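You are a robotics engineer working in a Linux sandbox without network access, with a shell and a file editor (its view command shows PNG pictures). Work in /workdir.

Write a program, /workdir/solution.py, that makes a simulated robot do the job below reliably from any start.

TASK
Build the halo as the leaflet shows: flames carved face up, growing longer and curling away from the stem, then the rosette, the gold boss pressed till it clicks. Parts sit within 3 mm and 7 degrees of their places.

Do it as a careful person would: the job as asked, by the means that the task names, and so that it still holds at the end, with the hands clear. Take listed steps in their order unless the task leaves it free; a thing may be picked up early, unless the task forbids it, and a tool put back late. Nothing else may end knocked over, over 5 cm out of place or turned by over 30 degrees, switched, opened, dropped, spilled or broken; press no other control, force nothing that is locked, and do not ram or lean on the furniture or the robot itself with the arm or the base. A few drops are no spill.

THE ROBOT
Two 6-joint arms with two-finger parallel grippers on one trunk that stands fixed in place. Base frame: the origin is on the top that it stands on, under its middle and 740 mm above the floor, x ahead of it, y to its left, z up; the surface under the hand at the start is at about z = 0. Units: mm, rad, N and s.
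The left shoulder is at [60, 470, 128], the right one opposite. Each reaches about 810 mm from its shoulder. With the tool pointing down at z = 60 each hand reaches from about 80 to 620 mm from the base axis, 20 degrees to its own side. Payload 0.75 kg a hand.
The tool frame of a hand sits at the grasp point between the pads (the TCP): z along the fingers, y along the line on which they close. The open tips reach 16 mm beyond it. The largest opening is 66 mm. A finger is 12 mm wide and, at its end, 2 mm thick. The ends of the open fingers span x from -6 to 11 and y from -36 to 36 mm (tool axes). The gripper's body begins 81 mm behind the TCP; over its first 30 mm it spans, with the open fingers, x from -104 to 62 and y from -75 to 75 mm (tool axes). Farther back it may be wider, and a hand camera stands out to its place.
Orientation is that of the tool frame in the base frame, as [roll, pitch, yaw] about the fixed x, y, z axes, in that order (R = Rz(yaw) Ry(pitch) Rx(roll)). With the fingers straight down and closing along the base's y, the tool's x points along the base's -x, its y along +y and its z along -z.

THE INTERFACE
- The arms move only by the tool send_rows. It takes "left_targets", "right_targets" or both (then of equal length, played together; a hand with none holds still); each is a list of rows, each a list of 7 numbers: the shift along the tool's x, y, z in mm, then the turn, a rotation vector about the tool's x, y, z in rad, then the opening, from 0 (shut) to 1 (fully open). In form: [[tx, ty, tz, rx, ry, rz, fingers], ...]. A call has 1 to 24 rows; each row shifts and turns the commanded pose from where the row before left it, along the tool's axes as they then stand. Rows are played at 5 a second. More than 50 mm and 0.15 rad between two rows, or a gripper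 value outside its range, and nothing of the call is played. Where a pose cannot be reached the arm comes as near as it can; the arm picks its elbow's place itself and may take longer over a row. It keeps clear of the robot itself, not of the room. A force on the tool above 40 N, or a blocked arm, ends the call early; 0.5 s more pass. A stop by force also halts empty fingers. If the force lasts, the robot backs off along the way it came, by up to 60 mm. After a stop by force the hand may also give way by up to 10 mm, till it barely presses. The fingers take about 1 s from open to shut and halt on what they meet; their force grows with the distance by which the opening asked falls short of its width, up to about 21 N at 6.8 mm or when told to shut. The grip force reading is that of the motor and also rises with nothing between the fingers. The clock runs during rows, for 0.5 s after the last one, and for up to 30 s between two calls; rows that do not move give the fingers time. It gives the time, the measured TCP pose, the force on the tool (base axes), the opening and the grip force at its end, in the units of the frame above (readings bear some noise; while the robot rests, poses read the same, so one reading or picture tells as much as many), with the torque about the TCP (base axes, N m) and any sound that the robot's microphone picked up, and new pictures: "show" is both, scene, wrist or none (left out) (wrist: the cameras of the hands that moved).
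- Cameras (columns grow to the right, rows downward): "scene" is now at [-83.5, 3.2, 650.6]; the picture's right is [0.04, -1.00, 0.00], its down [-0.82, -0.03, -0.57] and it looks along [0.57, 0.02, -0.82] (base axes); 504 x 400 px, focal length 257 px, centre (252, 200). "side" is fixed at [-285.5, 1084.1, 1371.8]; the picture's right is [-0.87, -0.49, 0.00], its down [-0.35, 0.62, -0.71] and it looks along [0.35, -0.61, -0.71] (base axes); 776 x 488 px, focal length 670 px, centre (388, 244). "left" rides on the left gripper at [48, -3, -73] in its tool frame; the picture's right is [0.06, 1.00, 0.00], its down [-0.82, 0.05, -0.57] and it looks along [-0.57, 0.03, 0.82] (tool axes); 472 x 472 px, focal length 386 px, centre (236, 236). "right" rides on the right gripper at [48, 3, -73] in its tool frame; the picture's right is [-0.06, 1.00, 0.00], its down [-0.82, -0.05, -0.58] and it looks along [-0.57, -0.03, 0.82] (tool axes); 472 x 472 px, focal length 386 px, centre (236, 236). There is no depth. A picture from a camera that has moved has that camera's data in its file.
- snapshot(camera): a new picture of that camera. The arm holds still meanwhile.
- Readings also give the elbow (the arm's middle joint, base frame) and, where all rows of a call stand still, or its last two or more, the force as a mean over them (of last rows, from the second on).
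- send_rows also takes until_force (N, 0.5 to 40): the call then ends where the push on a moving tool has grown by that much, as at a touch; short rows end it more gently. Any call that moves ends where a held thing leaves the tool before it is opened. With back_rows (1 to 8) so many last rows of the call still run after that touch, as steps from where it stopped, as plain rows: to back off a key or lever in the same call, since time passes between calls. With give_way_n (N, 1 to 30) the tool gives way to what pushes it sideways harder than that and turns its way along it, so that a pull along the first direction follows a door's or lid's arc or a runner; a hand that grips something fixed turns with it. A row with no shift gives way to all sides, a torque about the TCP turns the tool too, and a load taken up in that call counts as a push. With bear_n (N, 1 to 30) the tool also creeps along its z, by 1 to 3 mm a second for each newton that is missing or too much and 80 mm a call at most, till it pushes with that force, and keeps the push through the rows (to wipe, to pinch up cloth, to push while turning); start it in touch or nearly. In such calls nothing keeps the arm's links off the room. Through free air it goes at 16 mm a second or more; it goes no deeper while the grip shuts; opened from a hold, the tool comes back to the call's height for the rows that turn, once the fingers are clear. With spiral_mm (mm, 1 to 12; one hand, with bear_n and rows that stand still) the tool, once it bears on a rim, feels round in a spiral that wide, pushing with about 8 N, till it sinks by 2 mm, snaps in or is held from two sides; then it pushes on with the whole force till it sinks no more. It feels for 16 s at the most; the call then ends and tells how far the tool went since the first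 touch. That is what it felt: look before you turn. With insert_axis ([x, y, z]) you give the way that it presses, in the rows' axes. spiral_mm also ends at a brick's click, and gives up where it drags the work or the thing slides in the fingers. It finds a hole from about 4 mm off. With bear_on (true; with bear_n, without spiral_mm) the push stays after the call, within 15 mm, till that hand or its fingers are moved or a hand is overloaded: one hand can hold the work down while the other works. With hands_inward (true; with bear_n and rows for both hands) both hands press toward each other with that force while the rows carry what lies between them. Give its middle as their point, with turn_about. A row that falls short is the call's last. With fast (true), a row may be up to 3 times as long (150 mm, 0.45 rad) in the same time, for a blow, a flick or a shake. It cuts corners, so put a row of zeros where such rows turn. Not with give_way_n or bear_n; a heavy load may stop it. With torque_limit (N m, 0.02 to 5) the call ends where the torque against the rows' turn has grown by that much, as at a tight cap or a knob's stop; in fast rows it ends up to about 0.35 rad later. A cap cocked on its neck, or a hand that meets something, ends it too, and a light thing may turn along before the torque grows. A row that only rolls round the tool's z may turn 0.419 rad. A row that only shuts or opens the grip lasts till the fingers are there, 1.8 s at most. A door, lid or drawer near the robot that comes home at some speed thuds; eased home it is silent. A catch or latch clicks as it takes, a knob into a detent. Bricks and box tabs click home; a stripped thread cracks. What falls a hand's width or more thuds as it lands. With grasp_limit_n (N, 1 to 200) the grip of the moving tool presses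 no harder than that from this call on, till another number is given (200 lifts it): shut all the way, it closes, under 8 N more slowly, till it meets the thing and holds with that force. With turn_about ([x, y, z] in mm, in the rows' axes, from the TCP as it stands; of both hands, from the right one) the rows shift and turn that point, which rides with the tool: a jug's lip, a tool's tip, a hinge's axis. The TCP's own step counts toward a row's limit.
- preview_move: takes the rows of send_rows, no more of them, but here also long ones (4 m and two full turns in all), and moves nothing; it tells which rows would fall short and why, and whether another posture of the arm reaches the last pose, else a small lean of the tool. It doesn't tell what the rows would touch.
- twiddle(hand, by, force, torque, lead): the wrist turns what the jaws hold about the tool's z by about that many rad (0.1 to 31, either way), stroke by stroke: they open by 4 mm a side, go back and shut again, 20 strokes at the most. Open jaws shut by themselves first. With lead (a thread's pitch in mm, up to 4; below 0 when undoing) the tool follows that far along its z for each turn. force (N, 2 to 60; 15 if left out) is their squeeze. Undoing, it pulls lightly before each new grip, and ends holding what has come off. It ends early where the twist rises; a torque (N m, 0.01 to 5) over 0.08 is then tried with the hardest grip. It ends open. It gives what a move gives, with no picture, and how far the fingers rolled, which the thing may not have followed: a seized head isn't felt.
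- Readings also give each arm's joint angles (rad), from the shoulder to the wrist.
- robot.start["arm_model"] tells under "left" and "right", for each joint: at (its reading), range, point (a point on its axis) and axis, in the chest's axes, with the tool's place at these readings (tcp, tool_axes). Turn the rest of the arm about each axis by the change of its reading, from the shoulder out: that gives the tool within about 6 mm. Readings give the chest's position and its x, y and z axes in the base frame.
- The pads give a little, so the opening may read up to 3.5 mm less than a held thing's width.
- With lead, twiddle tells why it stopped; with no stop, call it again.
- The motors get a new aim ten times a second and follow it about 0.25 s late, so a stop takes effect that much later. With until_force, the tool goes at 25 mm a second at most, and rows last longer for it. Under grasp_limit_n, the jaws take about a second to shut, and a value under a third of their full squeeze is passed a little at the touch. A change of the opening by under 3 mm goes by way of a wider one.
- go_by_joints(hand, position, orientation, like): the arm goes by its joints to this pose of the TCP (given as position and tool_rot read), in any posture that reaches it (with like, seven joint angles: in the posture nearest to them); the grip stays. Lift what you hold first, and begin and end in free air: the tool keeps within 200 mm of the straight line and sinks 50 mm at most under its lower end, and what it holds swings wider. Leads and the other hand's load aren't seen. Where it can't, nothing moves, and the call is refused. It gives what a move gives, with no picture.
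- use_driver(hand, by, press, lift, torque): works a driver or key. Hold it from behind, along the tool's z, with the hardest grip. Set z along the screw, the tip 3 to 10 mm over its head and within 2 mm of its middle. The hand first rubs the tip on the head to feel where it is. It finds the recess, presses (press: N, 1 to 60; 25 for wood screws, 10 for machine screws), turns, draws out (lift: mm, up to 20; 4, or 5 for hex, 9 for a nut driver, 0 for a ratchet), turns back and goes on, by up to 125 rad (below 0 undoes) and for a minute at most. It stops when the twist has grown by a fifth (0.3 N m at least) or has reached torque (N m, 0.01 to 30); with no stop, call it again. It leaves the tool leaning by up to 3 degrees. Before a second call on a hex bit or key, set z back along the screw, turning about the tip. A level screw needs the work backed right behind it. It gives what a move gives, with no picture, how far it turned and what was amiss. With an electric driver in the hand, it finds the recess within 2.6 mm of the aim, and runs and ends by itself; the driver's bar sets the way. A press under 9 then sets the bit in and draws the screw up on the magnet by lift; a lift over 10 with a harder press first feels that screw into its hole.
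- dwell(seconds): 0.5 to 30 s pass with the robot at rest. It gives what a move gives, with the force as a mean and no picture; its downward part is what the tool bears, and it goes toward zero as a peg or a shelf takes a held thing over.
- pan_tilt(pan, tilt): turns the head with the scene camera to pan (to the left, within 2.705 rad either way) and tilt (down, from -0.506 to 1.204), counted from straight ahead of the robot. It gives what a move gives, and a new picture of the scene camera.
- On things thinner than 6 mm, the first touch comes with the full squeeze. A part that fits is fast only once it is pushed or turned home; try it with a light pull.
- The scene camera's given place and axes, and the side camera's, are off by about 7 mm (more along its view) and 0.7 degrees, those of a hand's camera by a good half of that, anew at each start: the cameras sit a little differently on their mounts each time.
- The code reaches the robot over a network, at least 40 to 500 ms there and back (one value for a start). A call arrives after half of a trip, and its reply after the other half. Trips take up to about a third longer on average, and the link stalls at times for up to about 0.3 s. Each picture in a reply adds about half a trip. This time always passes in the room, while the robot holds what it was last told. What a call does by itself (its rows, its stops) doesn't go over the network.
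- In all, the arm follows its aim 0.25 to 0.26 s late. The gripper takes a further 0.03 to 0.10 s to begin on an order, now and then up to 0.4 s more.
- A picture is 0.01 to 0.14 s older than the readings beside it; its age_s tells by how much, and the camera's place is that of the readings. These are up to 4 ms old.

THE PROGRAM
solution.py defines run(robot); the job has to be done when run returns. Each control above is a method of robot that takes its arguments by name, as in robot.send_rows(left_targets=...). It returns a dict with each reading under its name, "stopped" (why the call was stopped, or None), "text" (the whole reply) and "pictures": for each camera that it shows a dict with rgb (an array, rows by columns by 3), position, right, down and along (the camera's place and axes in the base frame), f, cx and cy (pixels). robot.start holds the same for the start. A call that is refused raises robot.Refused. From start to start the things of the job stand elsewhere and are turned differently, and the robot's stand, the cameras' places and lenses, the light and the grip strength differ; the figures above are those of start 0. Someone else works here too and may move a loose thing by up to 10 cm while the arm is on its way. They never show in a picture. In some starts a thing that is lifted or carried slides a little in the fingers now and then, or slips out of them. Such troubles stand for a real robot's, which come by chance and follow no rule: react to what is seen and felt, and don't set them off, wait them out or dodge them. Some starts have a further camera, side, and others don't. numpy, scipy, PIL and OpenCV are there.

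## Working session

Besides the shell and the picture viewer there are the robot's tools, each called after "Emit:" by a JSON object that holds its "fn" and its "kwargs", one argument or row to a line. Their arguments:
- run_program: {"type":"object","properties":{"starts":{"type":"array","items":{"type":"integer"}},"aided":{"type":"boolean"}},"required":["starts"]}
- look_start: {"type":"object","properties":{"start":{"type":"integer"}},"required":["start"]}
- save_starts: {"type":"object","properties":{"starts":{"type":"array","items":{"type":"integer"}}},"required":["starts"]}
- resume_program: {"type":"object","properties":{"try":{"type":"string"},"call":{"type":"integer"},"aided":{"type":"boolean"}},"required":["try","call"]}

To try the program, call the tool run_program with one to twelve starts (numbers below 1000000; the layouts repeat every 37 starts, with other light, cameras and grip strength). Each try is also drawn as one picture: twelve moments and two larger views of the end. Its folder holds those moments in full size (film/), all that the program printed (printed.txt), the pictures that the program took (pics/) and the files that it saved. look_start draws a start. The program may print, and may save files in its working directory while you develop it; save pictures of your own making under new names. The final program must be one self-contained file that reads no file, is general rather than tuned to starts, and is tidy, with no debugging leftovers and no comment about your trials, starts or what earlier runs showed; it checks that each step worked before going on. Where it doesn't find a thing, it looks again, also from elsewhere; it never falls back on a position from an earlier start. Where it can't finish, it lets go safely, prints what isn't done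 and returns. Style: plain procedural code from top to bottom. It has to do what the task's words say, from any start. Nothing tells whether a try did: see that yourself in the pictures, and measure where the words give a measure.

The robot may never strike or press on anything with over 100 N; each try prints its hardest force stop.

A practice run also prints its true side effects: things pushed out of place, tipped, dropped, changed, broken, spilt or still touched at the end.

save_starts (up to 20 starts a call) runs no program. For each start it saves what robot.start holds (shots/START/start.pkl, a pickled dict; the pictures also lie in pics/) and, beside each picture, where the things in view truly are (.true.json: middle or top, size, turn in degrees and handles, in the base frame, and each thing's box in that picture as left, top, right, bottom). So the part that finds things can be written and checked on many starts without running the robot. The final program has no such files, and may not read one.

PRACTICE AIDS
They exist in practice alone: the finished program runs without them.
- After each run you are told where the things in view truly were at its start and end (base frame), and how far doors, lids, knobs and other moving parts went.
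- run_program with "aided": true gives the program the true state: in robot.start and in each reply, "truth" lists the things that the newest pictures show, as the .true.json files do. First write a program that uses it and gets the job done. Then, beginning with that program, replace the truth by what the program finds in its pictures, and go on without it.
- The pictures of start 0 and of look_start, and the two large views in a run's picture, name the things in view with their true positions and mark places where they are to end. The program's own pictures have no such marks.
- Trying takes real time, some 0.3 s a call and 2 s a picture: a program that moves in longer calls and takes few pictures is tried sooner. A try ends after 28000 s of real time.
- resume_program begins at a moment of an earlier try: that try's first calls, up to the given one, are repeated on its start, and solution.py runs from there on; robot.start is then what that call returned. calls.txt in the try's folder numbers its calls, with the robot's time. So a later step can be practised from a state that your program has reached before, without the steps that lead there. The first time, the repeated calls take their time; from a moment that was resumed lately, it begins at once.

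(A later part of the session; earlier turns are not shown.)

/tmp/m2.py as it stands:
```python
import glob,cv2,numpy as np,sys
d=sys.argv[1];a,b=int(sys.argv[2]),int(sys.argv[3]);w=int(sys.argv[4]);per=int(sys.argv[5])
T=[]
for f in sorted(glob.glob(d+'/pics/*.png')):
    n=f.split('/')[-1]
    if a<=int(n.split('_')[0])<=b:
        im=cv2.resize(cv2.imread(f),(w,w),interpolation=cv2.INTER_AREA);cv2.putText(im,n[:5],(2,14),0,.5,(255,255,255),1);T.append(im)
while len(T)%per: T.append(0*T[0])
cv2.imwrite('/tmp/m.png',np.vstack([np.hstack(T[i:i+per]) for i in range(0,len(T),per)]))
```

View /tmp/m.png

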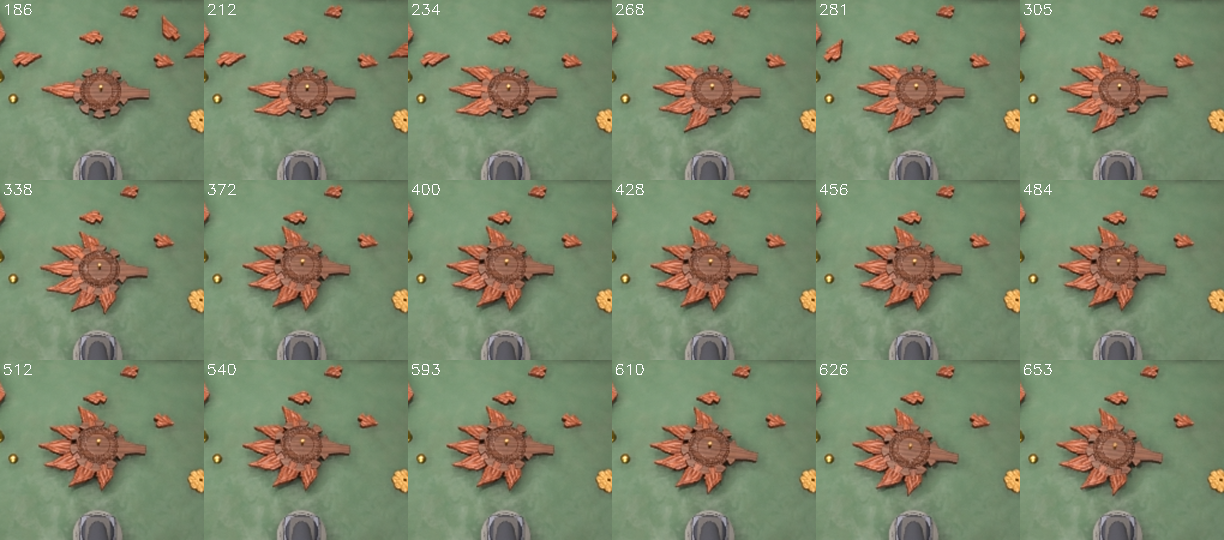

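```bash
cd /workdir && cmp solution.py solution_052.py && ls runs | tail -14 && cat p/f_job.py
```

```text
052_start322
052_start323
053_start324
053_start325
053_start326
053_start327
053_start328
053_start329
053_start330
053_start331
053_start332
053_start333
053_start334
053_start335
# ---------------------------------------------------------------- handling

def holds(hand, name):
    return ARM[hand]['hold'] is not None and -6 < opening(hand) - PART[name]['width'] < 7


def pivot(hand):
    """How far the held part has tipped in the fingers."""
    return slant(ARM[hand]['grasp'] @ ARM[hand]['hold'])


def firm(hand, name):
    """Whether the held part sits level in the fingers, with its widest point between the pads."""
    arm = ARM[hand]
    along, _, back = apply(inv(TIP) @ arm['hold'], PART[name]['hinge'])
    return pivot(hand) < 0.18 and back < 2.5 and (along if name in FLAMES else abs(along)) < 4.2


def check_hold(hand, name):
    """Measures how the part sits in the fingers. Tells whether it is there."""
    if not holds(hand, name):
        return False
    (view, hidden), part = background(hand_view(hand), name), PART[name]
    expected = tool(hand) @ ARM[hand]['hold']
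    spread = (3, 3, 2, 0.05, 0.07, 0.08) if name in FLAMES else (3, 2, 1, 0.02, 0.02 if name == BOSS else 0.06, 0.06)
    found = fit(view, part, expected, spread, (16, 12, 8, 5, 3, 2, 2), hidden)
    if not good(found, 0.8):
        rough = slide(view, part, expected, 50, np.arange(-0.2, 0.21, 0.05), hidden=hidden)
        again = fit(view, part, rough, 2 * np.array(spread), (20, 16, 12, 8, 5, 3, 2, 2), hidden)
        found = max(found, again, key=lambda result: result['count'])
    dbg_note('   hold', found['count'], round(found['share'], 2), show6(twist(inv(expected) @ found['pose'])), 'vs grasp', show6(twist(ARM[hand]['grasp'] @ inv(tool(hand)) @ found['pose']))) #dbg
    if good(found, 0.55):
        ARM[hand]['hold'] = inv(tool(hand)) @ found['pose']
    return good(found, 0.55)


def check_tipping(hand, name, before):
    """Measures how the held part has tipped since its hold was this one; it may be half hidden by now."""
    (view, hidden), part = background(hand_view(hand), name), PART[name]
    spread = (0.06, 0.06, 0.06, 0.01, 0.1, 0.02)
    found = fit(view, part, tool(hand) @ before, spread, (16, 12, 8, 5, 3, 2, 2), hidden,
                tool(hand) @ ARM[hand]['hold'], part['hinge'])
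    dbg_note('   tipping', found['count'], round(found['share'], 2), 'vs grasp', show6(twist(ARM[hand]['grasp'] @ inv(tool(hand)) @ found['pose']))) #dbg
    if good(found, 0.7):
        ARM[hand]['hold'] = inv(tool(hand)) @ found['pose']
    return good(found, 0.7)


def let_go(hand, name, room=8, look=False):
    """Opens the fingers by so much more than the part's width and lifts them straight off it."""
    arm = ARM[hand]
    set_grip(hand, min(max(opening(hand) + 2, PART[name]['width']) + room, FULL_OPENING))
    arm['hold'] = None
    above = joints_for(hand, lifted(tool(hand), 18))
    path = line(hand, arm['q'], above, 4) + line(hand, above, joints_for(hand, lifted(tool(hand), 45)), 14)
    drive(hand, path, look=look)


def lose(hand, name):
    print('The', PART[name]['real'], 'has slipped out of the fingers.')
    ARM[hand]['hold'] = None


def take(hand, name, grasp):
    """Comes down on a part, looking on the way, and shuts the fingers on it. Tells whether they hold it."""
    arm = ARM[hand]
    say('pick', name, hand, show6(twist(grasp @ DOWN))) #dbg
    arm['grip'] = open_width(name)
    arrived = travel(hand, lifted(ROOM['at'][name] @ grasp, 30), look=True, still=3)
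    for _ in range(3):
        pose = sight(hand, name) if arrived else None
        if pose is None:
            forget(name)
            return False
        ROOM['at'][name] = resting(pose)
        pose = frame(pose[:3, 3], resting(pose)[:3, :3])
        if not can_take(hand, name, pose, grasp, -1):
            return False
        error = gap(tool(hand), pose @ grasp)
        if norm(error[:2]) < 6 and norm(error[3:]) < 0.1:
            break
        arrived = move(hand, lifted(pose @ grasp, 30), look=True, still=3)
    forget(name)
    if not (arrived and move(hand, pose @ grasp, 6)) or norm(gap(tool(hand) @ TIP, pose @ grasp @ TIP)[:3]) > 6:
        move(hand, lifted(tool(hand), 45))
        return False
    set_grip(hand, 0)
    arm.update(hold=inv(tool(hand)) @ pose, grasp=grasp, part=name)
    if not holds(hand, name):
        let_go(hand, name)
    return holds(hand, name)


def hooked(hand, name):
    """Lifts the held part a little. If the halo comes up with it, lets it down again and tells so."""
    low = tool(hand)
    move(hand, lifted(low, 16), 3, look=True)
    if not holds(hand, name) or see_halo(hand, name):
        return False
    say('hooked') #dbg
    move(hand, low, 3)
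    return True


def pick(hand, name, grasp):
    """Takes a part and lifts it, unless it is fast in the halo. Tells whether it was measured in the fingers."""
    if not take(hand, name, grasp):
        return False
    if in_place(name, tool(hand) @ ARM[hand]['hold'], 20) and see_halo(hand, name, wide=True) and hooked(hand, name):
        let_go(hand, name, 3.5)
        return False
    move(hand, lifted(tool(hand), 35), 10, look=True)
    if check_hold(hand, name):
        return True
    put_back(hand)
    ROOM['at'].pop(name, None)
    return False


def put(hand, name, spot):
    """Lays the held part down at a spot; the table levels it. Tells whether it got there."""
    arm = ARM[hand]
    say('put', name, hand, show6(twist(spot))) #dbg
    if holds(hand, name):
        travel(hand, raised(spot @ arm['grasp']), look=True)
        check_hold(hand, name)
    if not holds(hand, name):
        lose(hand, name)
        return False
    held = level(spot @ arm['grasp'] @ arm['hold'])
    pose = spot @ inv(held) @ spot @ arm['grasp']
    if not reaches(hand, pose):
        pose, spot = spot @ arm['grasp'], held
    move(hand, pose, 8)
    let_go(hand, name)
    ROOM['at'][name] = spot
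    return True


def put_back(hand):
    """Lays what the hand holds down where it was taken from, or on a free spot if it touched something there."""
    name = ARM[hand]['part']
    spots = [ROOM['last'][PART[name]['real']]]
    if spots[0][2, 3] != 0 or in_place(name, spots[0], 20):
        spots = free_spots(name, spots[0], hand, ARM[hand]['grasp']) + spots
    put(hand, name, spots[0])


def fingertip_poses(point):
    """The hands and tool poses that put the shut fingertips on a point, the easiest first."""
    for lean in [(0, 0, 0)] + [way for size in (0.2, 0.4, 0.6) for way in circle(size, 0, 8)]:
        for hand in nearest_hands(point):
            for yaw in (0, 0.8, -0.8, 1.6, -1.6):
                pose = frame(point, turn(lean)) @ rz(azimuth(hand, point) + yaw) @ DOWN @ inv(TIP)
                if reaches(hand, pose, 2):
                    yield hand, pose


def stroke(ways, depths=(0,)):
    """Draws the shut fingertips along the first of these ways, each a start and a step, that a hand can go.

    They are aimed lower by one depth after the other, until they bear on something.
    """
    for start, step in ways:
        for hand, pose in fingertip_poses(start):
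            end = frame(step) @ pose
            if reaches(hand, end):
                say('stroke', hand, start, step) #dbg
                set_grip(hand, 0)
                if not travel(hand, lifted(pose, 25), still=4):
                    return
                for depth in depths:
                    if not move(hand, lifted(pose, -depth), 4) or push_on(hand) > 11:
                        break
                move(hand, lifted(end, -depth), 4)
                move(hand, lifted(end, 40), 6, still=0)
                return


def drag(name):
    """Drags a part that the fingers cannot get round into the open, with the fingertips on its top."""
    top = apply(ROOM['at'][name], PART[name]['centre'] * [1, 1, 2])
    outline = apply(level(ROOM['at'][name]), PART[name]['footprint'])
    steps = [step for step in circle(40, 0, 16) if clearance(outline + step) > -8]
    steps.sort(key=lambda step: -min(room_at((top + step)[:2], name), 60)
               + 0.3 * abs(off_shoulders(top + step) - 360))
    say('nudge', name) #dbg
    stroke([(top + ahead * step, step) for ahead in (0, 0.25) for step in steps], range(-3, 10, 2))
    forget(name)


def rake(place):
    """Pushes what is perched at a place off the parts under it. The fingertips pass just above their tops."""
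    place, peg = np.r_[place[:2], 20], ROOM['at'][DISC][:2, 3]
    hub = 36 if ROSETTE in ROOM['fitted'] else 16
    ways = [way for way in circle(1, 0, 16) if clearance(place + np.outer((40, 80), way)) > 20
            and norm((place + np.outer(range(-45, 50, 5), way))[:, :2] - peg, axis=1).min() > hub]
    ways.sort(key=lambda way: -min(room_at((place + 60 * way)[:2], None), 40) - 0.2 * way[:2] @ (place[:2] - peg))
    say('rake', place) #dbg
    stroke([(place - 45 * way, 90 * way) for way in ways])


def dislodge(name):
    """Gets a part that cannot be taken as it lies into the open."""
    if perched(name) and not in_place(name, ROOM['at'][name]):
        place = middle(name)
        forget(name)
        rake(place)
    else:
        drag(name)


def set_aside(name):
    """Moves a part to a free spot from which it can be fitted later, or be turned over."""
    grasp, pose = working_grasps(name)[0], ROOM['at'][name]
    hands = [hand for hand in nearest_hands(middle(name))
             if name not in FLAMES or reaches(hand, place_of(name, ROOM['site']) @ grasp)]
    plan = plan_move(name, [spot for hand in hands for spot in free_spots(name, pose, hand, grasp)])
    if plan is None:
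        dislodge(name)
    elif pick(plan[0], name, plan[1]):
        put(plan[0], name, plan[2])


def turn_up(name):
    """Takes a part that lies wrongly to a free spot, tips it past its balance there and lets it fall face up."""
    plan = None if perched(name) else plan_tipping(name)
    if plan is None:
        set_aside(name)
        return
    hand, grasp, spot = plan
    release, fall = tipped(name, grasp)
    if not take(hand, name, grasp):
        return
    say('turn up', name, hand, show6(twist(spot)), joints_for(hand, spot @ release)) #dbg
    travel(hand, lifted(spot @ release, 70), still=0)
    if holds(hand, name):
        move(hand, spot @ release, 10)
        ROOM['last'][PART[name]['real']], ARM[hand]['hold'] = spot, None
    else:
        lose(hand, name)
    set_grip(hand, FULL_OPENING if PART[name]['real'] != BOSS else open_width(name))
    away = frame(25 * spot[:3, :3] @ fall) @ tool(hand)
    move(hand, away, 8, still=0)
    move(hand, lifted(away, 60), still=0)


def take_stock(wanted):
    """Surveys the table and turns face up what lies otherwise. Tells whether the wanted parts lie ready."""
    for attempt in range(10):
        if survey(wanted):
            wrong = [name for name in loose() if name not in KIT]
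            if not wrong:
                return True
            if perched(wrong[0]) and attempt % 2:
                dislodge(wrong[0])
            else:
                turn_up(wrong[0])
        elif ROOM['heaps'] and missing(ROOM['last']):
            lost_at = ROOM['last'][missing(ROOM['last'])[0]][:3, 3]
            rake(min(ROOM['heaps'], key=lambda heap: norm(heap - lost_at)))
        else:
            break
    return False


# ---------------------------------------------------------------- fitting

MOST_BIAS = np.array([4, 4, 5, 0.02, 0.02, 0.02])


def see_halo(hand, name, wide=False):
    """Measures the disc past the part that is being fitted, and updates the places of all that is on it."""
    view, disc, hold = hand_view(hand), ROOM['at'][DISC], ARM[hand]['hold']
    hidden = cover(view, PART[name], place_of(name, disc) if hold is None else tool(hand) @ hold, 13)
    for other in loose():
        hidden |= cover(view, PART[other], ROOM['at'][other], 13)
    model = halo_model([other for other in ROOM['fitted'] if other in FLAMES and other != name])
    starts = [None, slide(view, model, disc, 30, (-0.06, -0.03, 0, 0.03, 0.06), hidden=hidden)] if wide else [None]
    found = max((fit(view, model, disc, (4, 4, 0.4, 0.003, 0.003, 0.05), (12, 8, 6, 4, 3, 2, 2), hidden, start)
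                 for start in starts), key=lambda result: result['count'])
    dbg_note('   halo', found['count'], round(found['share'], 2), show6(twist(inv(disc) @ found['pose'])), show6(twist(found['pose']))) #dbg
    lying = good(found, 0.55) and abs(found['pose'][2, 3]) < 4 and slant(found['pose']) < 0.03
    if lying:
        move_halo(lifted(level(found['pose']), found['pose'][2, 3]))
    return lying


def astray(hand, name, turns):
    """How far the nose of the held part is from where it belongs, in base axes."""
    nose = frame(PART[name]['nose'])
    return gap(tool(hand) @ ARM[hand]['hold'] @ nose, place_of(name, ROOM['at'][DISC], turns) @ nose)


def feel_home(hand, name, turns):
    """Lines the held part up and lets it down under a light load, stirring, for as long as it sinks.

    A push makes the soft arm slide outward, so the aim goes inward with it. How far the part skids as it lands is
    allowed for at its next landing. Gives how high the part still stands.
    """
    arm, entry, nose = ARM[hand], PART[name]['entry'], frame(PART[name]['nose'])
    inward = rz(azimuth(hand, ROOM['at'][DISC][:3, 3]))[:3, 0] * -0.45
    hold, off, bias, stalls, corrections = arm['hold'], astray(hand, name, turns), np.zeros(6), 0, 0
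    hinge, skid = apply(hold, PART[name]['hinge']), np.zeros(3)
    for step in range(28):
        height = off[2]
        aloft, inside = height > entry + 1, height < entry - 2.5
        lining_up = step == 0 or (not inside and norm(off[:2]) > (1.1 + 0.1 * corrections if aloft else 2.2))
        touching, landing = not (aloft and lining_up), aloft and not lining_up
        if aloft:
            skid = arm['skids'][name] * landing
        push = 0 if lining_up else 2 if aloft else 4.5 if inside else 2.7
        wanted = (entry + 3 if aloft else height + 1) if lining_up else min(height, entry) - push
        goal = lifted(place_of(name, ROOM['at'][DISC], turns), wanted) @ nose
        aim = frame(goal[:3, 3] + bias[:3] - skid + inward * min(push, 2.7), turn(bias[3:]) @ goal[:3, :3])
        aim = aim @ inv(arm['hold'] @ nose)
        if leeway(hand, joints_for(hand, aim)) < -4:
            break
        complete = stir(hand, aim, 1.6, calm=8 * landing, look=touching)
        if touching and holds(hand, name):
            if (name == BOSS or not check_tipping(hand, name, hold)) and check_hold(hand, name):
                hold = arm['hold']
            see_halo(hand, name)
        if not holds(hand, name):
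            break
        off = astray(hand, name, turns)
        if landing and off[2] <= entry + 1:
            arm['skids'][name] = (skid + off[:3] * [0.7, 0.7, 0]).clip(-3, 3)
        if off[2] > entry + 1:
            gains = [0.5, 0.5, 0.5, 0.3, 0.3, 0.3]
        else:
            gains = [0.35 * (off[2] > entry - 2.5 and not aloft)] * 2 + [0] * 4
        bias = (bias - (off - [0, 0, wanted, 0, 0, 0]) * gains).clip(-MOST_BIAS, MOST_BIAS)
        dbg_note('   off', step, 'L' if lining_up else 'P', show6(twist(inv(place_of(name, ROOM['at'][DISC], turns) @ nose) @ tool(hand) @ arm['hold'] @ nose)), 'out %.1f' % (off[:3] @ inward / -0.45), 'bias', bias[:3], 'skid', skid, 'grasp', show6(twist(arm['grasp'] @ arm['hold']))) #dbg
        corrections += lining_up
        stalls = 0 if height - off[2] > 0.7 else stalls + (not lining_up)
        slipping = (pivot(hand) > (0.35 if off[2] < entry - 5 else 0.24)
                    or norm(apply(arm['hold'], PART[name]['hinge']) - hinge) > 5)
        home = off[2] < 1.5 or (name == BOSS and ROOM['clicked'])
        if home or stalls > (1 if off[2] < entry - 8 else 3) or corrections > 12 or slipping or not complete:
            break
    return off[2]


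def insert(hand, name, turns):
    """Brings the held part into its slot, or over the peg. Tells whether it is in far enough to be let go."""
    arm, entry = ARM[hand], PART[name]['entry']
    for _ in range(3):
        say('insert', name, hand) #dbg
        above = lifted(place_of(name, ROOM['at'][DISC], turns), entry + 35)
        travel(hand, raised(above @ arm['grasp']), look=True, still=3)
        if not (check_hold(hand, name) and firm(hand, name) and see_halo(hand, name, wide=True)):
            return False
        pose = place_of(name, ROOM['at'][DISC], turns) @ inv(arm['hold'])
        if not reaches(hand, pose, -3):
            return False
        move(hand, lifted(pose, entry + 8), 8, still=0)
        deep = feel_home(hand, name, turns) < 0.55 * entry
        if deep or (name == BOSS and ROOM['clicked']) or not holds(hand, name):
            return holds(hand, name)
        if hooked(hand, name):
            return True
    return False


def straighten(hand):
    """Uses the flame just fitted as a handle to slide the halo back onto its site."""
    error = gap(ROOM['site'], ROOM['at'][DISC])
    if 4 < norm(error[:2]) + 150 * abs(error[5]) < 40:
        change = level(ROOM['site']) @ inv(level(ROOM['at'][DISC]))
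        if leeway(hand, joints_for(hand, change @ tool(hand))) > -2:
            say('straighten', show6(error)) #dbg
            stir(hand, change @ tool(hand), 0.5)
            move_halo(change @ ROOM['at'][DISC])


def press_to_click(hand):
    """Bears down little by little until the boss clicks, then eases off. Much more force would spring it again."""
    arm = ARM[hand]
    start = arm['aim']
    for depth in range(3, 25, 3):
        aim = inverse(hand, lifted(forward(hand, start), -depth))
        complete = send(hand, line(hand, arm['aim'], aim, 1.5), still=3)
        say('bear', depth, ROOM['clicked'], (tool(hand) @ TIP)[:3, 3], ROOM['reply'][hand + '_wrist_force']) #dbg
        if ROOM['clicked'] or not complete or push_on(hand) > 18:
            break
    send(hand, line(hand, arm['aim'], start, 3))


def press(hand, name, pose, height, depth):
    """Presses with shut fingers from this height above a pose of the tool to this depth below it, and comes up."""
    ARM[hand]['grip'] = 0
    travel(hand, lifted(pose, 30), look=True, still=5)
    before = ROOM['at'][DISC]
    see_halo(hand, name)
    pose = ROOM['at'][DISC] @ inv(before) @ pose
    move(hand, lifted(pose, max(8, height + 4)), 8, still=0)
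    if name == BOSS:
        stir(hand, lifted(pose, -2), 1.2, calm=4)
        if not ROOM['clicked']:
            press_to_click(hand)
    else:
        move(hand, lifted(pose, -depth), 2, still=4)
    say('pressed', name, show6(gap(tool(hand), pose))) #dbg
    move(hand, lifted(pose, 25), 4, still=0)


def seat(hand, name):
    """Presses a part that stands proud, or the boss till it clicks, with the hand above it. Tells if it is home."""
    for depth, allowed in ((8, 1.3), (11, 2.2), (14, 2.2), (None, 2.5)):
        see_halo(hand, name, wide=True)
        height = seating(hand_view(hand), name)
        done = ROOM['clicked'] if name == BOSS else height is not None and height < allowed
        if done or height is None or depth is None:
            return done
        above, place = tool(hand), place_of(name, ROOM['at'][DISC])
        if name in FLAMES:
            pose = place @ shift(-7, 0, 16) @ DOWN
        else:
            top = (0, 0, 17) if name == BOSS else (0, 11, 12)
            pose = frame(place[:3, 3]) @ rz(heading(above @ DOWN)) @ frame(top) @ DOWN
        press(hand, name, pose @ inv(TIP), height, min(depth, 17 - height))
        ARM[hand]['grip'] = open_width(name)
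        move(hand, above, look=True, still=5)


def fit_part(hand, name):
    """Fits the held part, lets go of it and checks it. Tells whether it is home."""
    if name == BOSS:
        ROOM['clicked'] = False
    turns = easiest_turns(hand, name, ARM[hand]['grasp'], ROOM['at'][DISC])
    if not insert(hand, name, turns):
        if holds(hand, name):
            print(f'The {name} did not go in and is laid down again.')
        put_back(hand)
        ROOM['at'].pop(name, None)      # so that it is looked at anew
        pinpoint_halo()
        return False
    if name in FLAMES and astray(hand, name, turns)[2] < 6:
        straighten(hand)
    if name == BOSS and not ROOM['clicked']:
        press_to_click(hand)
    ROOM['last'][name] = tool(hand) @ ARM[hand]['hold']
    let_go(hand, name, 3.5 if name in FLAMES else 5, look=True)
    return seat(hand, name)


def reseat(name):
    """Goes back to a part that is in its place, or nearly, and seats it. Tells whether it is home."""
    poses = [lifted(place_of(name, ROOM['at'][DISC]) @ grasp, 45) for grasp in working_grasps(name)]
    hand, pose = min(((hand, pose) for hand in SIDE for pose in poses),
                     key=lambda plan: strain(*plan) + 10 * (not reaches(*plan)))
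    ARM[hand]['grip'] = open_width(name)
    travel(hand, pose, look=True, still=3)
    return seat(hand, name)


# ---------------------------------------------------------------- the job

def set_out_disc():
    """Brings the disc to where both hands reach all its slots, moving aside what lies there."""
    site = ROOM['site'] = choose_site()
    if site is None:
        return False
    say('site', show6(twist(ROOM['site']))) #dbg
    for _ in range(20):
        if not take_stock(KIT):
            continue
        disc, blockers = ROOM['at'][DISC], in_the_way(DISC, site)
        if norm(gap(disc, site)[:3]) < 15 and workable(disc, 1):
            if study_disc(DISC_VIEWS[1:]):
                ROOM['site'] = level(ROOM['at'][DISC])
                return True
            continue
        if blockers:
            set_aside(blockers[0])
            continue
        turned = [site @ rz(side * k * np.pi / 6) for k in range(1, 7) for side in (1, -1)]
        plan = plan_move(DISC, [site]) or plan_move(DISC, [spot for spot in turned if not in_the_way(DISC, spot)])
        if plan is None:
            return False
        hand, grasp, spot = plan
        if pick(hand, DISC, grasp) and put(hand, DISC, spot):
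            pinpoint_halo()
    return False


def slide_halo_back():
    """Slides the halo back to its site by the peg, after clearing the way."""
    disc, site = ROOM['at'][DISC], ROOM['site']
    blockers = [other for pose in (site, frame(gap(disc, site)[:3] / 2) @ site)
                for name in [DISC] + ROOM['fitted'] for other in in_the_way(name, pose)]
    plan = plan_move(DISC, [site])
    if blockers:
        set_aside(blockers[0])
    elif plan is not None:
        hand, grasp, _ = plan
        say('slide halo', hand) #dbg
        if take(hand, DISC, grasp):
            move(hand, site @ inv(level(tool(hand) @ ARM[hand]['hold'])) @ tool(hand), 5)
            let_go(hand, DISC)
            disc = site
        move_halo(disc)
        pinpoint_halo()


def add(name):
    """Fits one part to the halo, clearing its way and trying again where a step fails. Tells whether it is home."""
    slides = 3 if name in FLAMES and ROSETTE not in ROOM['fitted'] else 0
    for attempt in range(8):
        if not take_stock([name]):
            return False
        if in_place(name, ROOM['at'][name], 20) and reseat(name):
            return True
        disc = ROOM['at'][DISC]
        strayed, usable = norm(gap(disc, ROOM['site'])[:2]) > 25, workable(disc, 0, hands=1)
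        if slides and (strayed or not usable):
            slides -= 1
            slide_halo_back()
            continue
        if strayed and usable:
            ROOM['site'] = level(disc)
        on_top = [other for other in loose() if perched(other)]
        blockers, plan = on_top + in_the_way(name, disc), plan_fitting(name, ROOM['at'][name], disc)
        if on_top and attempt % 2 == 0:
            dislodge(on_top[0])
        elif blockers or plan is None:
            set_aside((blockers + [name])[0])
        elif pick(plan[0], name, plan[1]) and fit_part(plan[0], name):
            return True
    return False


def review():
    """Looks the halo over with both hands, presses down what has risen, and gives the fitted parts that are not home.

    A flame that is not home counts as loose again.
    """
    doubtful = [name for name in ROOM['fitted'] if name != BOSS]
    for hand in SIDE:
        if doubtful and look_at(hand, ROOM['at'][DISC][:3, 3], 230) is not None and see_halo(hand, BOSS, wide=True):
            heights = {name: seating(hand_view(hand), name) for name in doubtful}
            doubtful = [name for name, height in heights.items() if height is None or height > 2]
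    if BOSS in ROOM['fitted'] and not ROOM['clicked']:
        doubtful.append(BOSS)
    amiss = [name for name in doubtful if not reseat(name)]
    say('review', amiss) #dbg
    for name in amiss:
        if name in FLAMES:
            ROOM['fitted'].remove(name)
            forget(name)
    return amiss


def begin(robot):
    ROOM.update(robot=robot, reply=robot.start, at={}, last={}, fitted=[], strays=[], sightings=[], spots=[],
                clicked=False)
    ROOM['head error'] = np.eye(4)
    for hand in SIDE:
        pose = read_pose(robot.start, hand)
        q = inverse(hand, pose)
        ARM[hand] = dict(aim=q, q=q, grip=FULL_OPENING, hold=None, parked=False, refused=[],
                         skids={name: np.zeros(3) for name in ORDER},
                         calibration=np.zeros(12), mount=inv(pose) @ camera_pose(robot.start['pictures'][hand]))
    picture = robot.start['pictures']['scene']
    map_table(view_of(picture, camera_pose(picture)))


def build():
    """Builds the halo in the leaflet's order. Gives the parts that are not home.

    What is built is looked over at the end, and whenever a part will not go in.
    """
    if not (find_disc() and survey(KIT) and set_out_disc()):
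        return ORDER
    dbg_save('disc set') #dbg
    for _ in range(7):
        for name in [name for name in ORDER if name not in ROOM['fitted']]:
            if not add(name):
                break
            ROOM['fitted'].append(name)
            move_halo(ROOM['at'][DISC])
            dbg_save(name + ' done') #dbg
        amiss = review()
        if len(ROOM['fitted']) == len(ORDER):
            break
    return [name for name in ORDER if name in amiss or name not in ROOM['fitted']]


def run(robot):
    begin(robot)
    try:
        amiss = build()
    except robot.Refused as refusal:
        print('A move was refused:', refusal)
        amiss = [name for name in ORDER if name not in ROOM['fitted']]
    for hand in SIDE:
        if ARM[hand]['hold'] is not None:
            put_back(hand)
    for hand in SIDE:
        if not ARM[hand]['parked']:
            park(hand)
    print('Not done: ' + ', '.join(amiss) if amiss else 'The halo is built and the boss has clicked.')
    dbg_end() #dbg
```

```bash
cd /workdir && cat runs/053_start331/printed.txt | head -60; python3 /tmp/m2.py runs/053_start331 338 400 200 6
```

```text
The crown flame did not go in and is laid down again.
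The right short flame did not go in and is laid down again.
The right short flame did not go in and is laid down again.
The right short flame did not go in and is laid down again.
The right short flame did not go in and is laid down again.
The right short flame did not go in and is laid down again.
The right short flame did not go in and is laid down again.
The right short flame did not go in and is laid down again.
The right short flame did not go in and is laid down again.
The crown flame did not go in and is laid down again.
The crown flame did not go in and is laid down again.
The crown flame did not go in and is laid down again.
The crown flame did not go in and is laid down again.
The crown flame did not go in and is laid down again.
The crown flame did not go in and is laid down again.
The crown flame did not go in and is laid down again.
The crown flame did not go in and is laid down again.
The crown flame did not go in and is laid down again.
Not done: crown flame, left long flame, right long flame, left medium flame, right medium flame, left short flame, right short flame, left tiny flame, right tiny flame, rosette, boss
```

View /tmp/m.png

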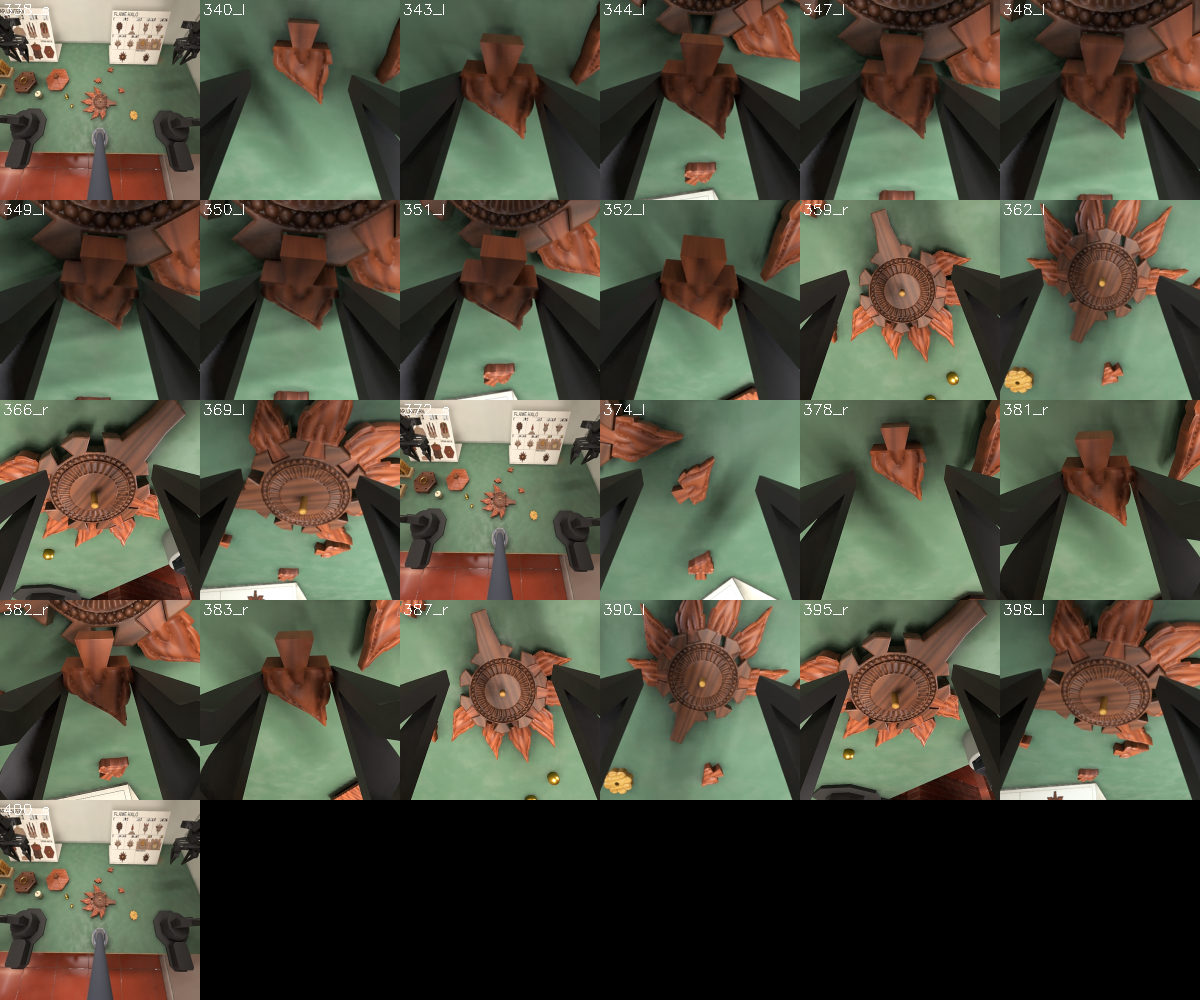

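```bash
cd /workdir && cat /tmp/m2.py; cat /tmp/m1.py; ls runs/053_start331/pics | awk 'NR>0' | grep png | sed -n 1,400p | tr '\n' ' ' | cut -c1-6000; sed -n 315,385p runs/053_start331/calls.txt | cut -c1-200
```

```text
import glob,cv2,numpy as np,sys
d=sys.argv[1];a,b=int(sys.argv[2]),int(sys.argv[3]);w=int(sys.argv[4]);per=int(sys.argv[5])
T=[]
for f in sorted(glob.glob(d+'/pics/*.png')):
    n=f.split('/')[-1]
    if a<=int(n.split('_')[0])<=b:
        im=cv2.resize(cv2.imread(f),(w,w),interpolation=cv2.INTER_AREA);cv2.putText(im,n[:5],(2,14),0,.5,(255,255,255),1);T.append(im)
while len(T)%per: T.append(0*T[0])
cv2.imwrite('/tmp/m.png',np.vstack([np.hstack(T[i:i+per]) for i in range(0,len(T),per)]))
import glob,cv2,numpy as np,sys
d=sys.argv[1];x0,y0,x1,y1=map(int,sys.argv[2:6]);z=float(sys.argv[6]);per=int(sys.argv[7])
T=[]
for f in sorted(glob.glob(d+'/pics/*_scene.png'),key=lambda f:int(f.split('/')[-1].split('_')[0]))[int(sys.argv[8]) if len(sys.argv)>8 else 1:int(sys.argv[9]) if len(sys.argv)>9 else None]:
    im=cv2.resize(cv2.imread(f)[y0:y1,x0:x1],None,fx=z,fy=z,interpolation=cv2.INTER_CUBIC);cv2.putText(im,f.split('/')[-1].split('_')[0],(2,14),0,.5,(255,255,255),1);T.append(im)
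while len(T)%per: T.append(0*T[0])
cv2.imwrite('/tmp/m.png',np.vstack([np.hstack(T[i:i+per]) for i in range(0,len(T),per)]))
000_left.png 000_right.png 000_scene.png 000_side.png 003_scene.png 004_scene.png 006_right.png 008_right.png 009_right.png 013_right.png 014_right.png 021_left.png 022_left.png 024_left.png 028_left.png 029_left.png 034_scene.png 035_scene.png 037_right.png 038_right.png 040_right.png 041_right.png 043_right.png 044_right.png 048_left.png 050_left.png 051_left.png 054_scene.png 058_left.png 061_left.png 063_left.png 069_scene.png 071_right.png 075_right.png 076_right.png 081_right.png 084_scene.png 085_scene.png 088_right.png 089_right.png 092_right.png 093_right.png 097_left.png 099_left.png 1003_right.png 1004_right.png 1005_right.png 1008_left.png 1009_left.png 1010_left.png 1011_left.png 1019_scene.png 101_left.png 1021_left.png 1022_left.png 1023_left.png 1024_left.png 1032_scene.png 1034_left.png 1035_left.png 1036_left.png 1037_left.png 1039_left.png 103_left.png 1042_scene.png 1044_left.png 1045_left.png 1046_left.png 1047_left.png 1056_scene.png 1058_left.png 1059_left.png 1060_left.png 1061_left.png 1073_scene.png 1075_left.png 1076_left.png 1077_left.png 107_scene.png 1085_scene.png 1087_left.png 1088_left.png 1089_left.png 108_scene.png 1090_left.png 1091_left.png 1092_left.png 1094_scene.png 1096_left.png 1097_left.png 1105_scene.png 1107_left.png 1108_left.png 1109_left.png 110_right.png 1110_left.png 1112_scene.png 1114_left.png 1115_left.png 1116_left.png 1118_left.png 1121_left.png 1123_left.png 1128_scene.png 1130_left.png 1131_left.png 113_right.png 1141_scene.png 1143_left.png 1144_left.png 1145_left.png 114_right.png 1154_scene.png 1156_left.png 1157_left.png 1158_left.png 1159_left.png 1160_left.png 1162_scene.png 1164_left.png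 1172_scene.png 1174_left.png 1177_right.png 1180_left.png 1184_right.png 1187_scene.png 1189_left.png 1197_scene.png 1199_left.png 1202_right.png 1205_left.png 1206_left.png 1207_left.png 120_scene.png 1210_left.png 1212_left.png 1214_left.png 1218_left.png 1220_scene.png 1222_left.png 1223_left.png 1224_left.png 1225_left.png 1228_left.png 122_right.png 1230_left.png 1232_left.png 1236_left.png 1238_scene.png 1240_left.png 1241_left.png 1242_left.png 1243_left.png 1246_left.png 1248_left.png 1250_left.png 1254_left.png 1256_scene.png 1258_left.png 1259_left.png 125_right.png 1260_left.png 1261_left.png 1264_left.png 1266_left.png 1268_left.png 126_right.png 1272_left.png 1274_scene.png 1276_left.png 1277_left.png 1278_left.png 1279_left.png 1282_left.png 1284_left.png 1286_left.png 1290_left.png 1292_scene.png 1294_left.png 1295_left.png 1296_left.png 1297_left.png 1300_left.png 1302_left.png 1304_left.png 1308_left.png 130_right.png 1310_scene.png 1312_left.png 1313_left.png 1314_left.png 1315_left.png 1318_left.png 131_right.png 1320_left.png 1322_left.png 1326_left.png 1328_scene.png 132_right.png 1330_left.png 1331_left.png 1332_left.png 1333_left.png 1336_left.png 1338_left.png 1340_left.png 1344_left.png 1346_scene.png 1348_left.png 1349_left.png 134_right.png 1350_left.png 1351_left.png 1354_left.png 1356_left.png 1358_left.png 135_right.png 1362_left.png 136_right.png 141_right.png 143_scene.png 145_right.png 146_right.png 149_right.png 150_right.png 154_right.png 156_right.png 157_right.png 159_right.png 160_right.png 161_right.png 164_right.png 165_right.png 170_right.png 172_scene.png 175_right.png 178_right.png 180_right.png 186_scene.png 188_right.png 191_right.png 192_right.png 197_right.png 198_right.png 199_right.png 200_right.png 201_right.png 204_right.png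 206_right.png 210_right.png 212_scene.png 214_right.png 217_right.png 218_right.png 221_right.png 222_right.png 224_right.png 225_right.png 226_right.png 227_right.png 228_right.png 231_right.png 234_scene.png 236_left.png 239_left.png 241_left.png 244_left.png 247_left.png 248_left.png 249_left.png 250_left.png 251_left.png 252_left.png 253_left.png 254_left.png 255_left.png 256_left.png 258_left.png 260_left.png 261_left.png 265_left.png 268_scene.png 271_left.png 274_left.png 276_left.png 281_scene.png 283_left.png 286_left.png 287_left.png 292_left.png 293_left.png 294_left.png 296_left.png 297_left.png 298_left.png 299_left.png 300_left.png 303_left.png 305_scene.png 308_right.png 311_right.png 312_right.png 316_right.png 317_right.png 318_right.png 323_right.png 324_right.png 325_right.png 326_right.png 327_right.png 328_right.png 329_right.png 330_right.png 331_right.png 335_right.png 338_scene.png 340_left.png 343_left.png 344_left.png 347_left.png 348_left.png 349_left.png 350_left.png 351_left.png 352_left.png 359_right.png 362_left.png 366_right.png 369_left.png 372_scene.png 374_left.png 378_right.png 381_right.png 382_right.png 383_right.png 387_right.png 390_left.png 395_right.png 398_left.png 400_scene.png 402_left.png 406_right.png 409_right.png 410_right.png 411_right.png 415_right.png 418_left.png 423_right.png 426_left.png 428_scene.png 430_left.png 434_right.png 437_right.png 438_right.png 439_right.png 443_right.png 446_left.png 451_right.png 454_left.png 456_scene.png 458_left.png 462_right.png 465_right.png 466_right.png 467_right.png 471_right.png 474_left.png 478_right.png 482_left.png 484_scene.png 486_left.png 490_right.png 493_right.png 494_right.png 495_right.png 499_right.png 502_left.png 506_right.png 510_left.png 512_scene.png 514_left.png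 518_right.png 521_right.png 522_right.png 523_right.png 527_right.png 530_left.png 534_right.png 537_left.png 540_scene.png 542_left.png 546_right.png 549_right.png 550_right.png 551_right.png 555_right.png 558_left.png 562_right.png 565_left.png 566_left.png 
315 993.6 s send_rows
316 994.4 s go_by_joints
317 999.6 s send_rows
318 1004.6 s send_rows
319 1005.4 s go_by_joints
320 1010.9 s send_rows
321 1012.1 s send_rows
322 1018.0 s send_rows
323 1018.8 s go_by_joints
324 1024.0 s send_rows
325 1029.1 s send_rows
326 1030.1 s pan_tilt
327 1031.0 s go_by_joints
328 1035.2 s send_rows
329 1039.2 s send_rows
330 1040.0 s go_by_joints
331 1045.6 s send_rows
332 1046.4 s send_rows
333 1048.9 s send_rows
334 1050.9 s send_rows
335 1053.1 s send_rows
336 1057.9 s send_rows
337 1062.5 s send_rows
338 1065.5 s send_rows
339 1067.7 s send_rows
340 1070.5 s send_rows
341 1073.9 s send_rows
342 1078.6 s send_rows
343 1079.4 s go_by_joints
344 1084.4 s send_rows
345 1089.3 s send_rows
346 1090.2 s go_by_joints
347 1095.6 s send_rows
348 1096.7 s send_rows
349 1102.6 s send_rows
350 1103.4 s go_by_joints
351 1108.6 s send_rows
352 1113.6 s send_rows
353 1114.7 s pan_tilt
354 1115.6 s go_by_joints
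355 1119.9 s send_rows
356 1124.0 s send_rows
357 1124.8 s go_by_joints
358 1130.3 s send_rows
359 1131.1 s send_rows
360 1133.4 s send_rows
361 1135.4 s send_rows
362 1137.5 s send_rows
363 1142.4 s send_rows
364 1147.0 s send_rows
365 1150.0 s send_rows
366 1152.4 s send_rows
367 1155.1 s send_rows
368 1158.3 s send_rows
369 1163.1 s send_rows
370 1163.8 s go_by_joints
371 1168.8 s send_rows
372 1173.8 s send_rows
373 1174.6 s go_by_joints
374 1180.0 s send_rows
375 1181.1 s send_rows
376 1187.0 s send_rows
377 1187.8 s go_by_joints
378 1193.0 s send_rows
379 1198.1 s send_rows
380 1199.1 s pan_tilt
381 1200.0 s go_by_joints
382 1204.2 s send_rows
383 1208.2 s send_rows
384 1209.0 s go_by_joints
385 1214.6 s send_rows
```

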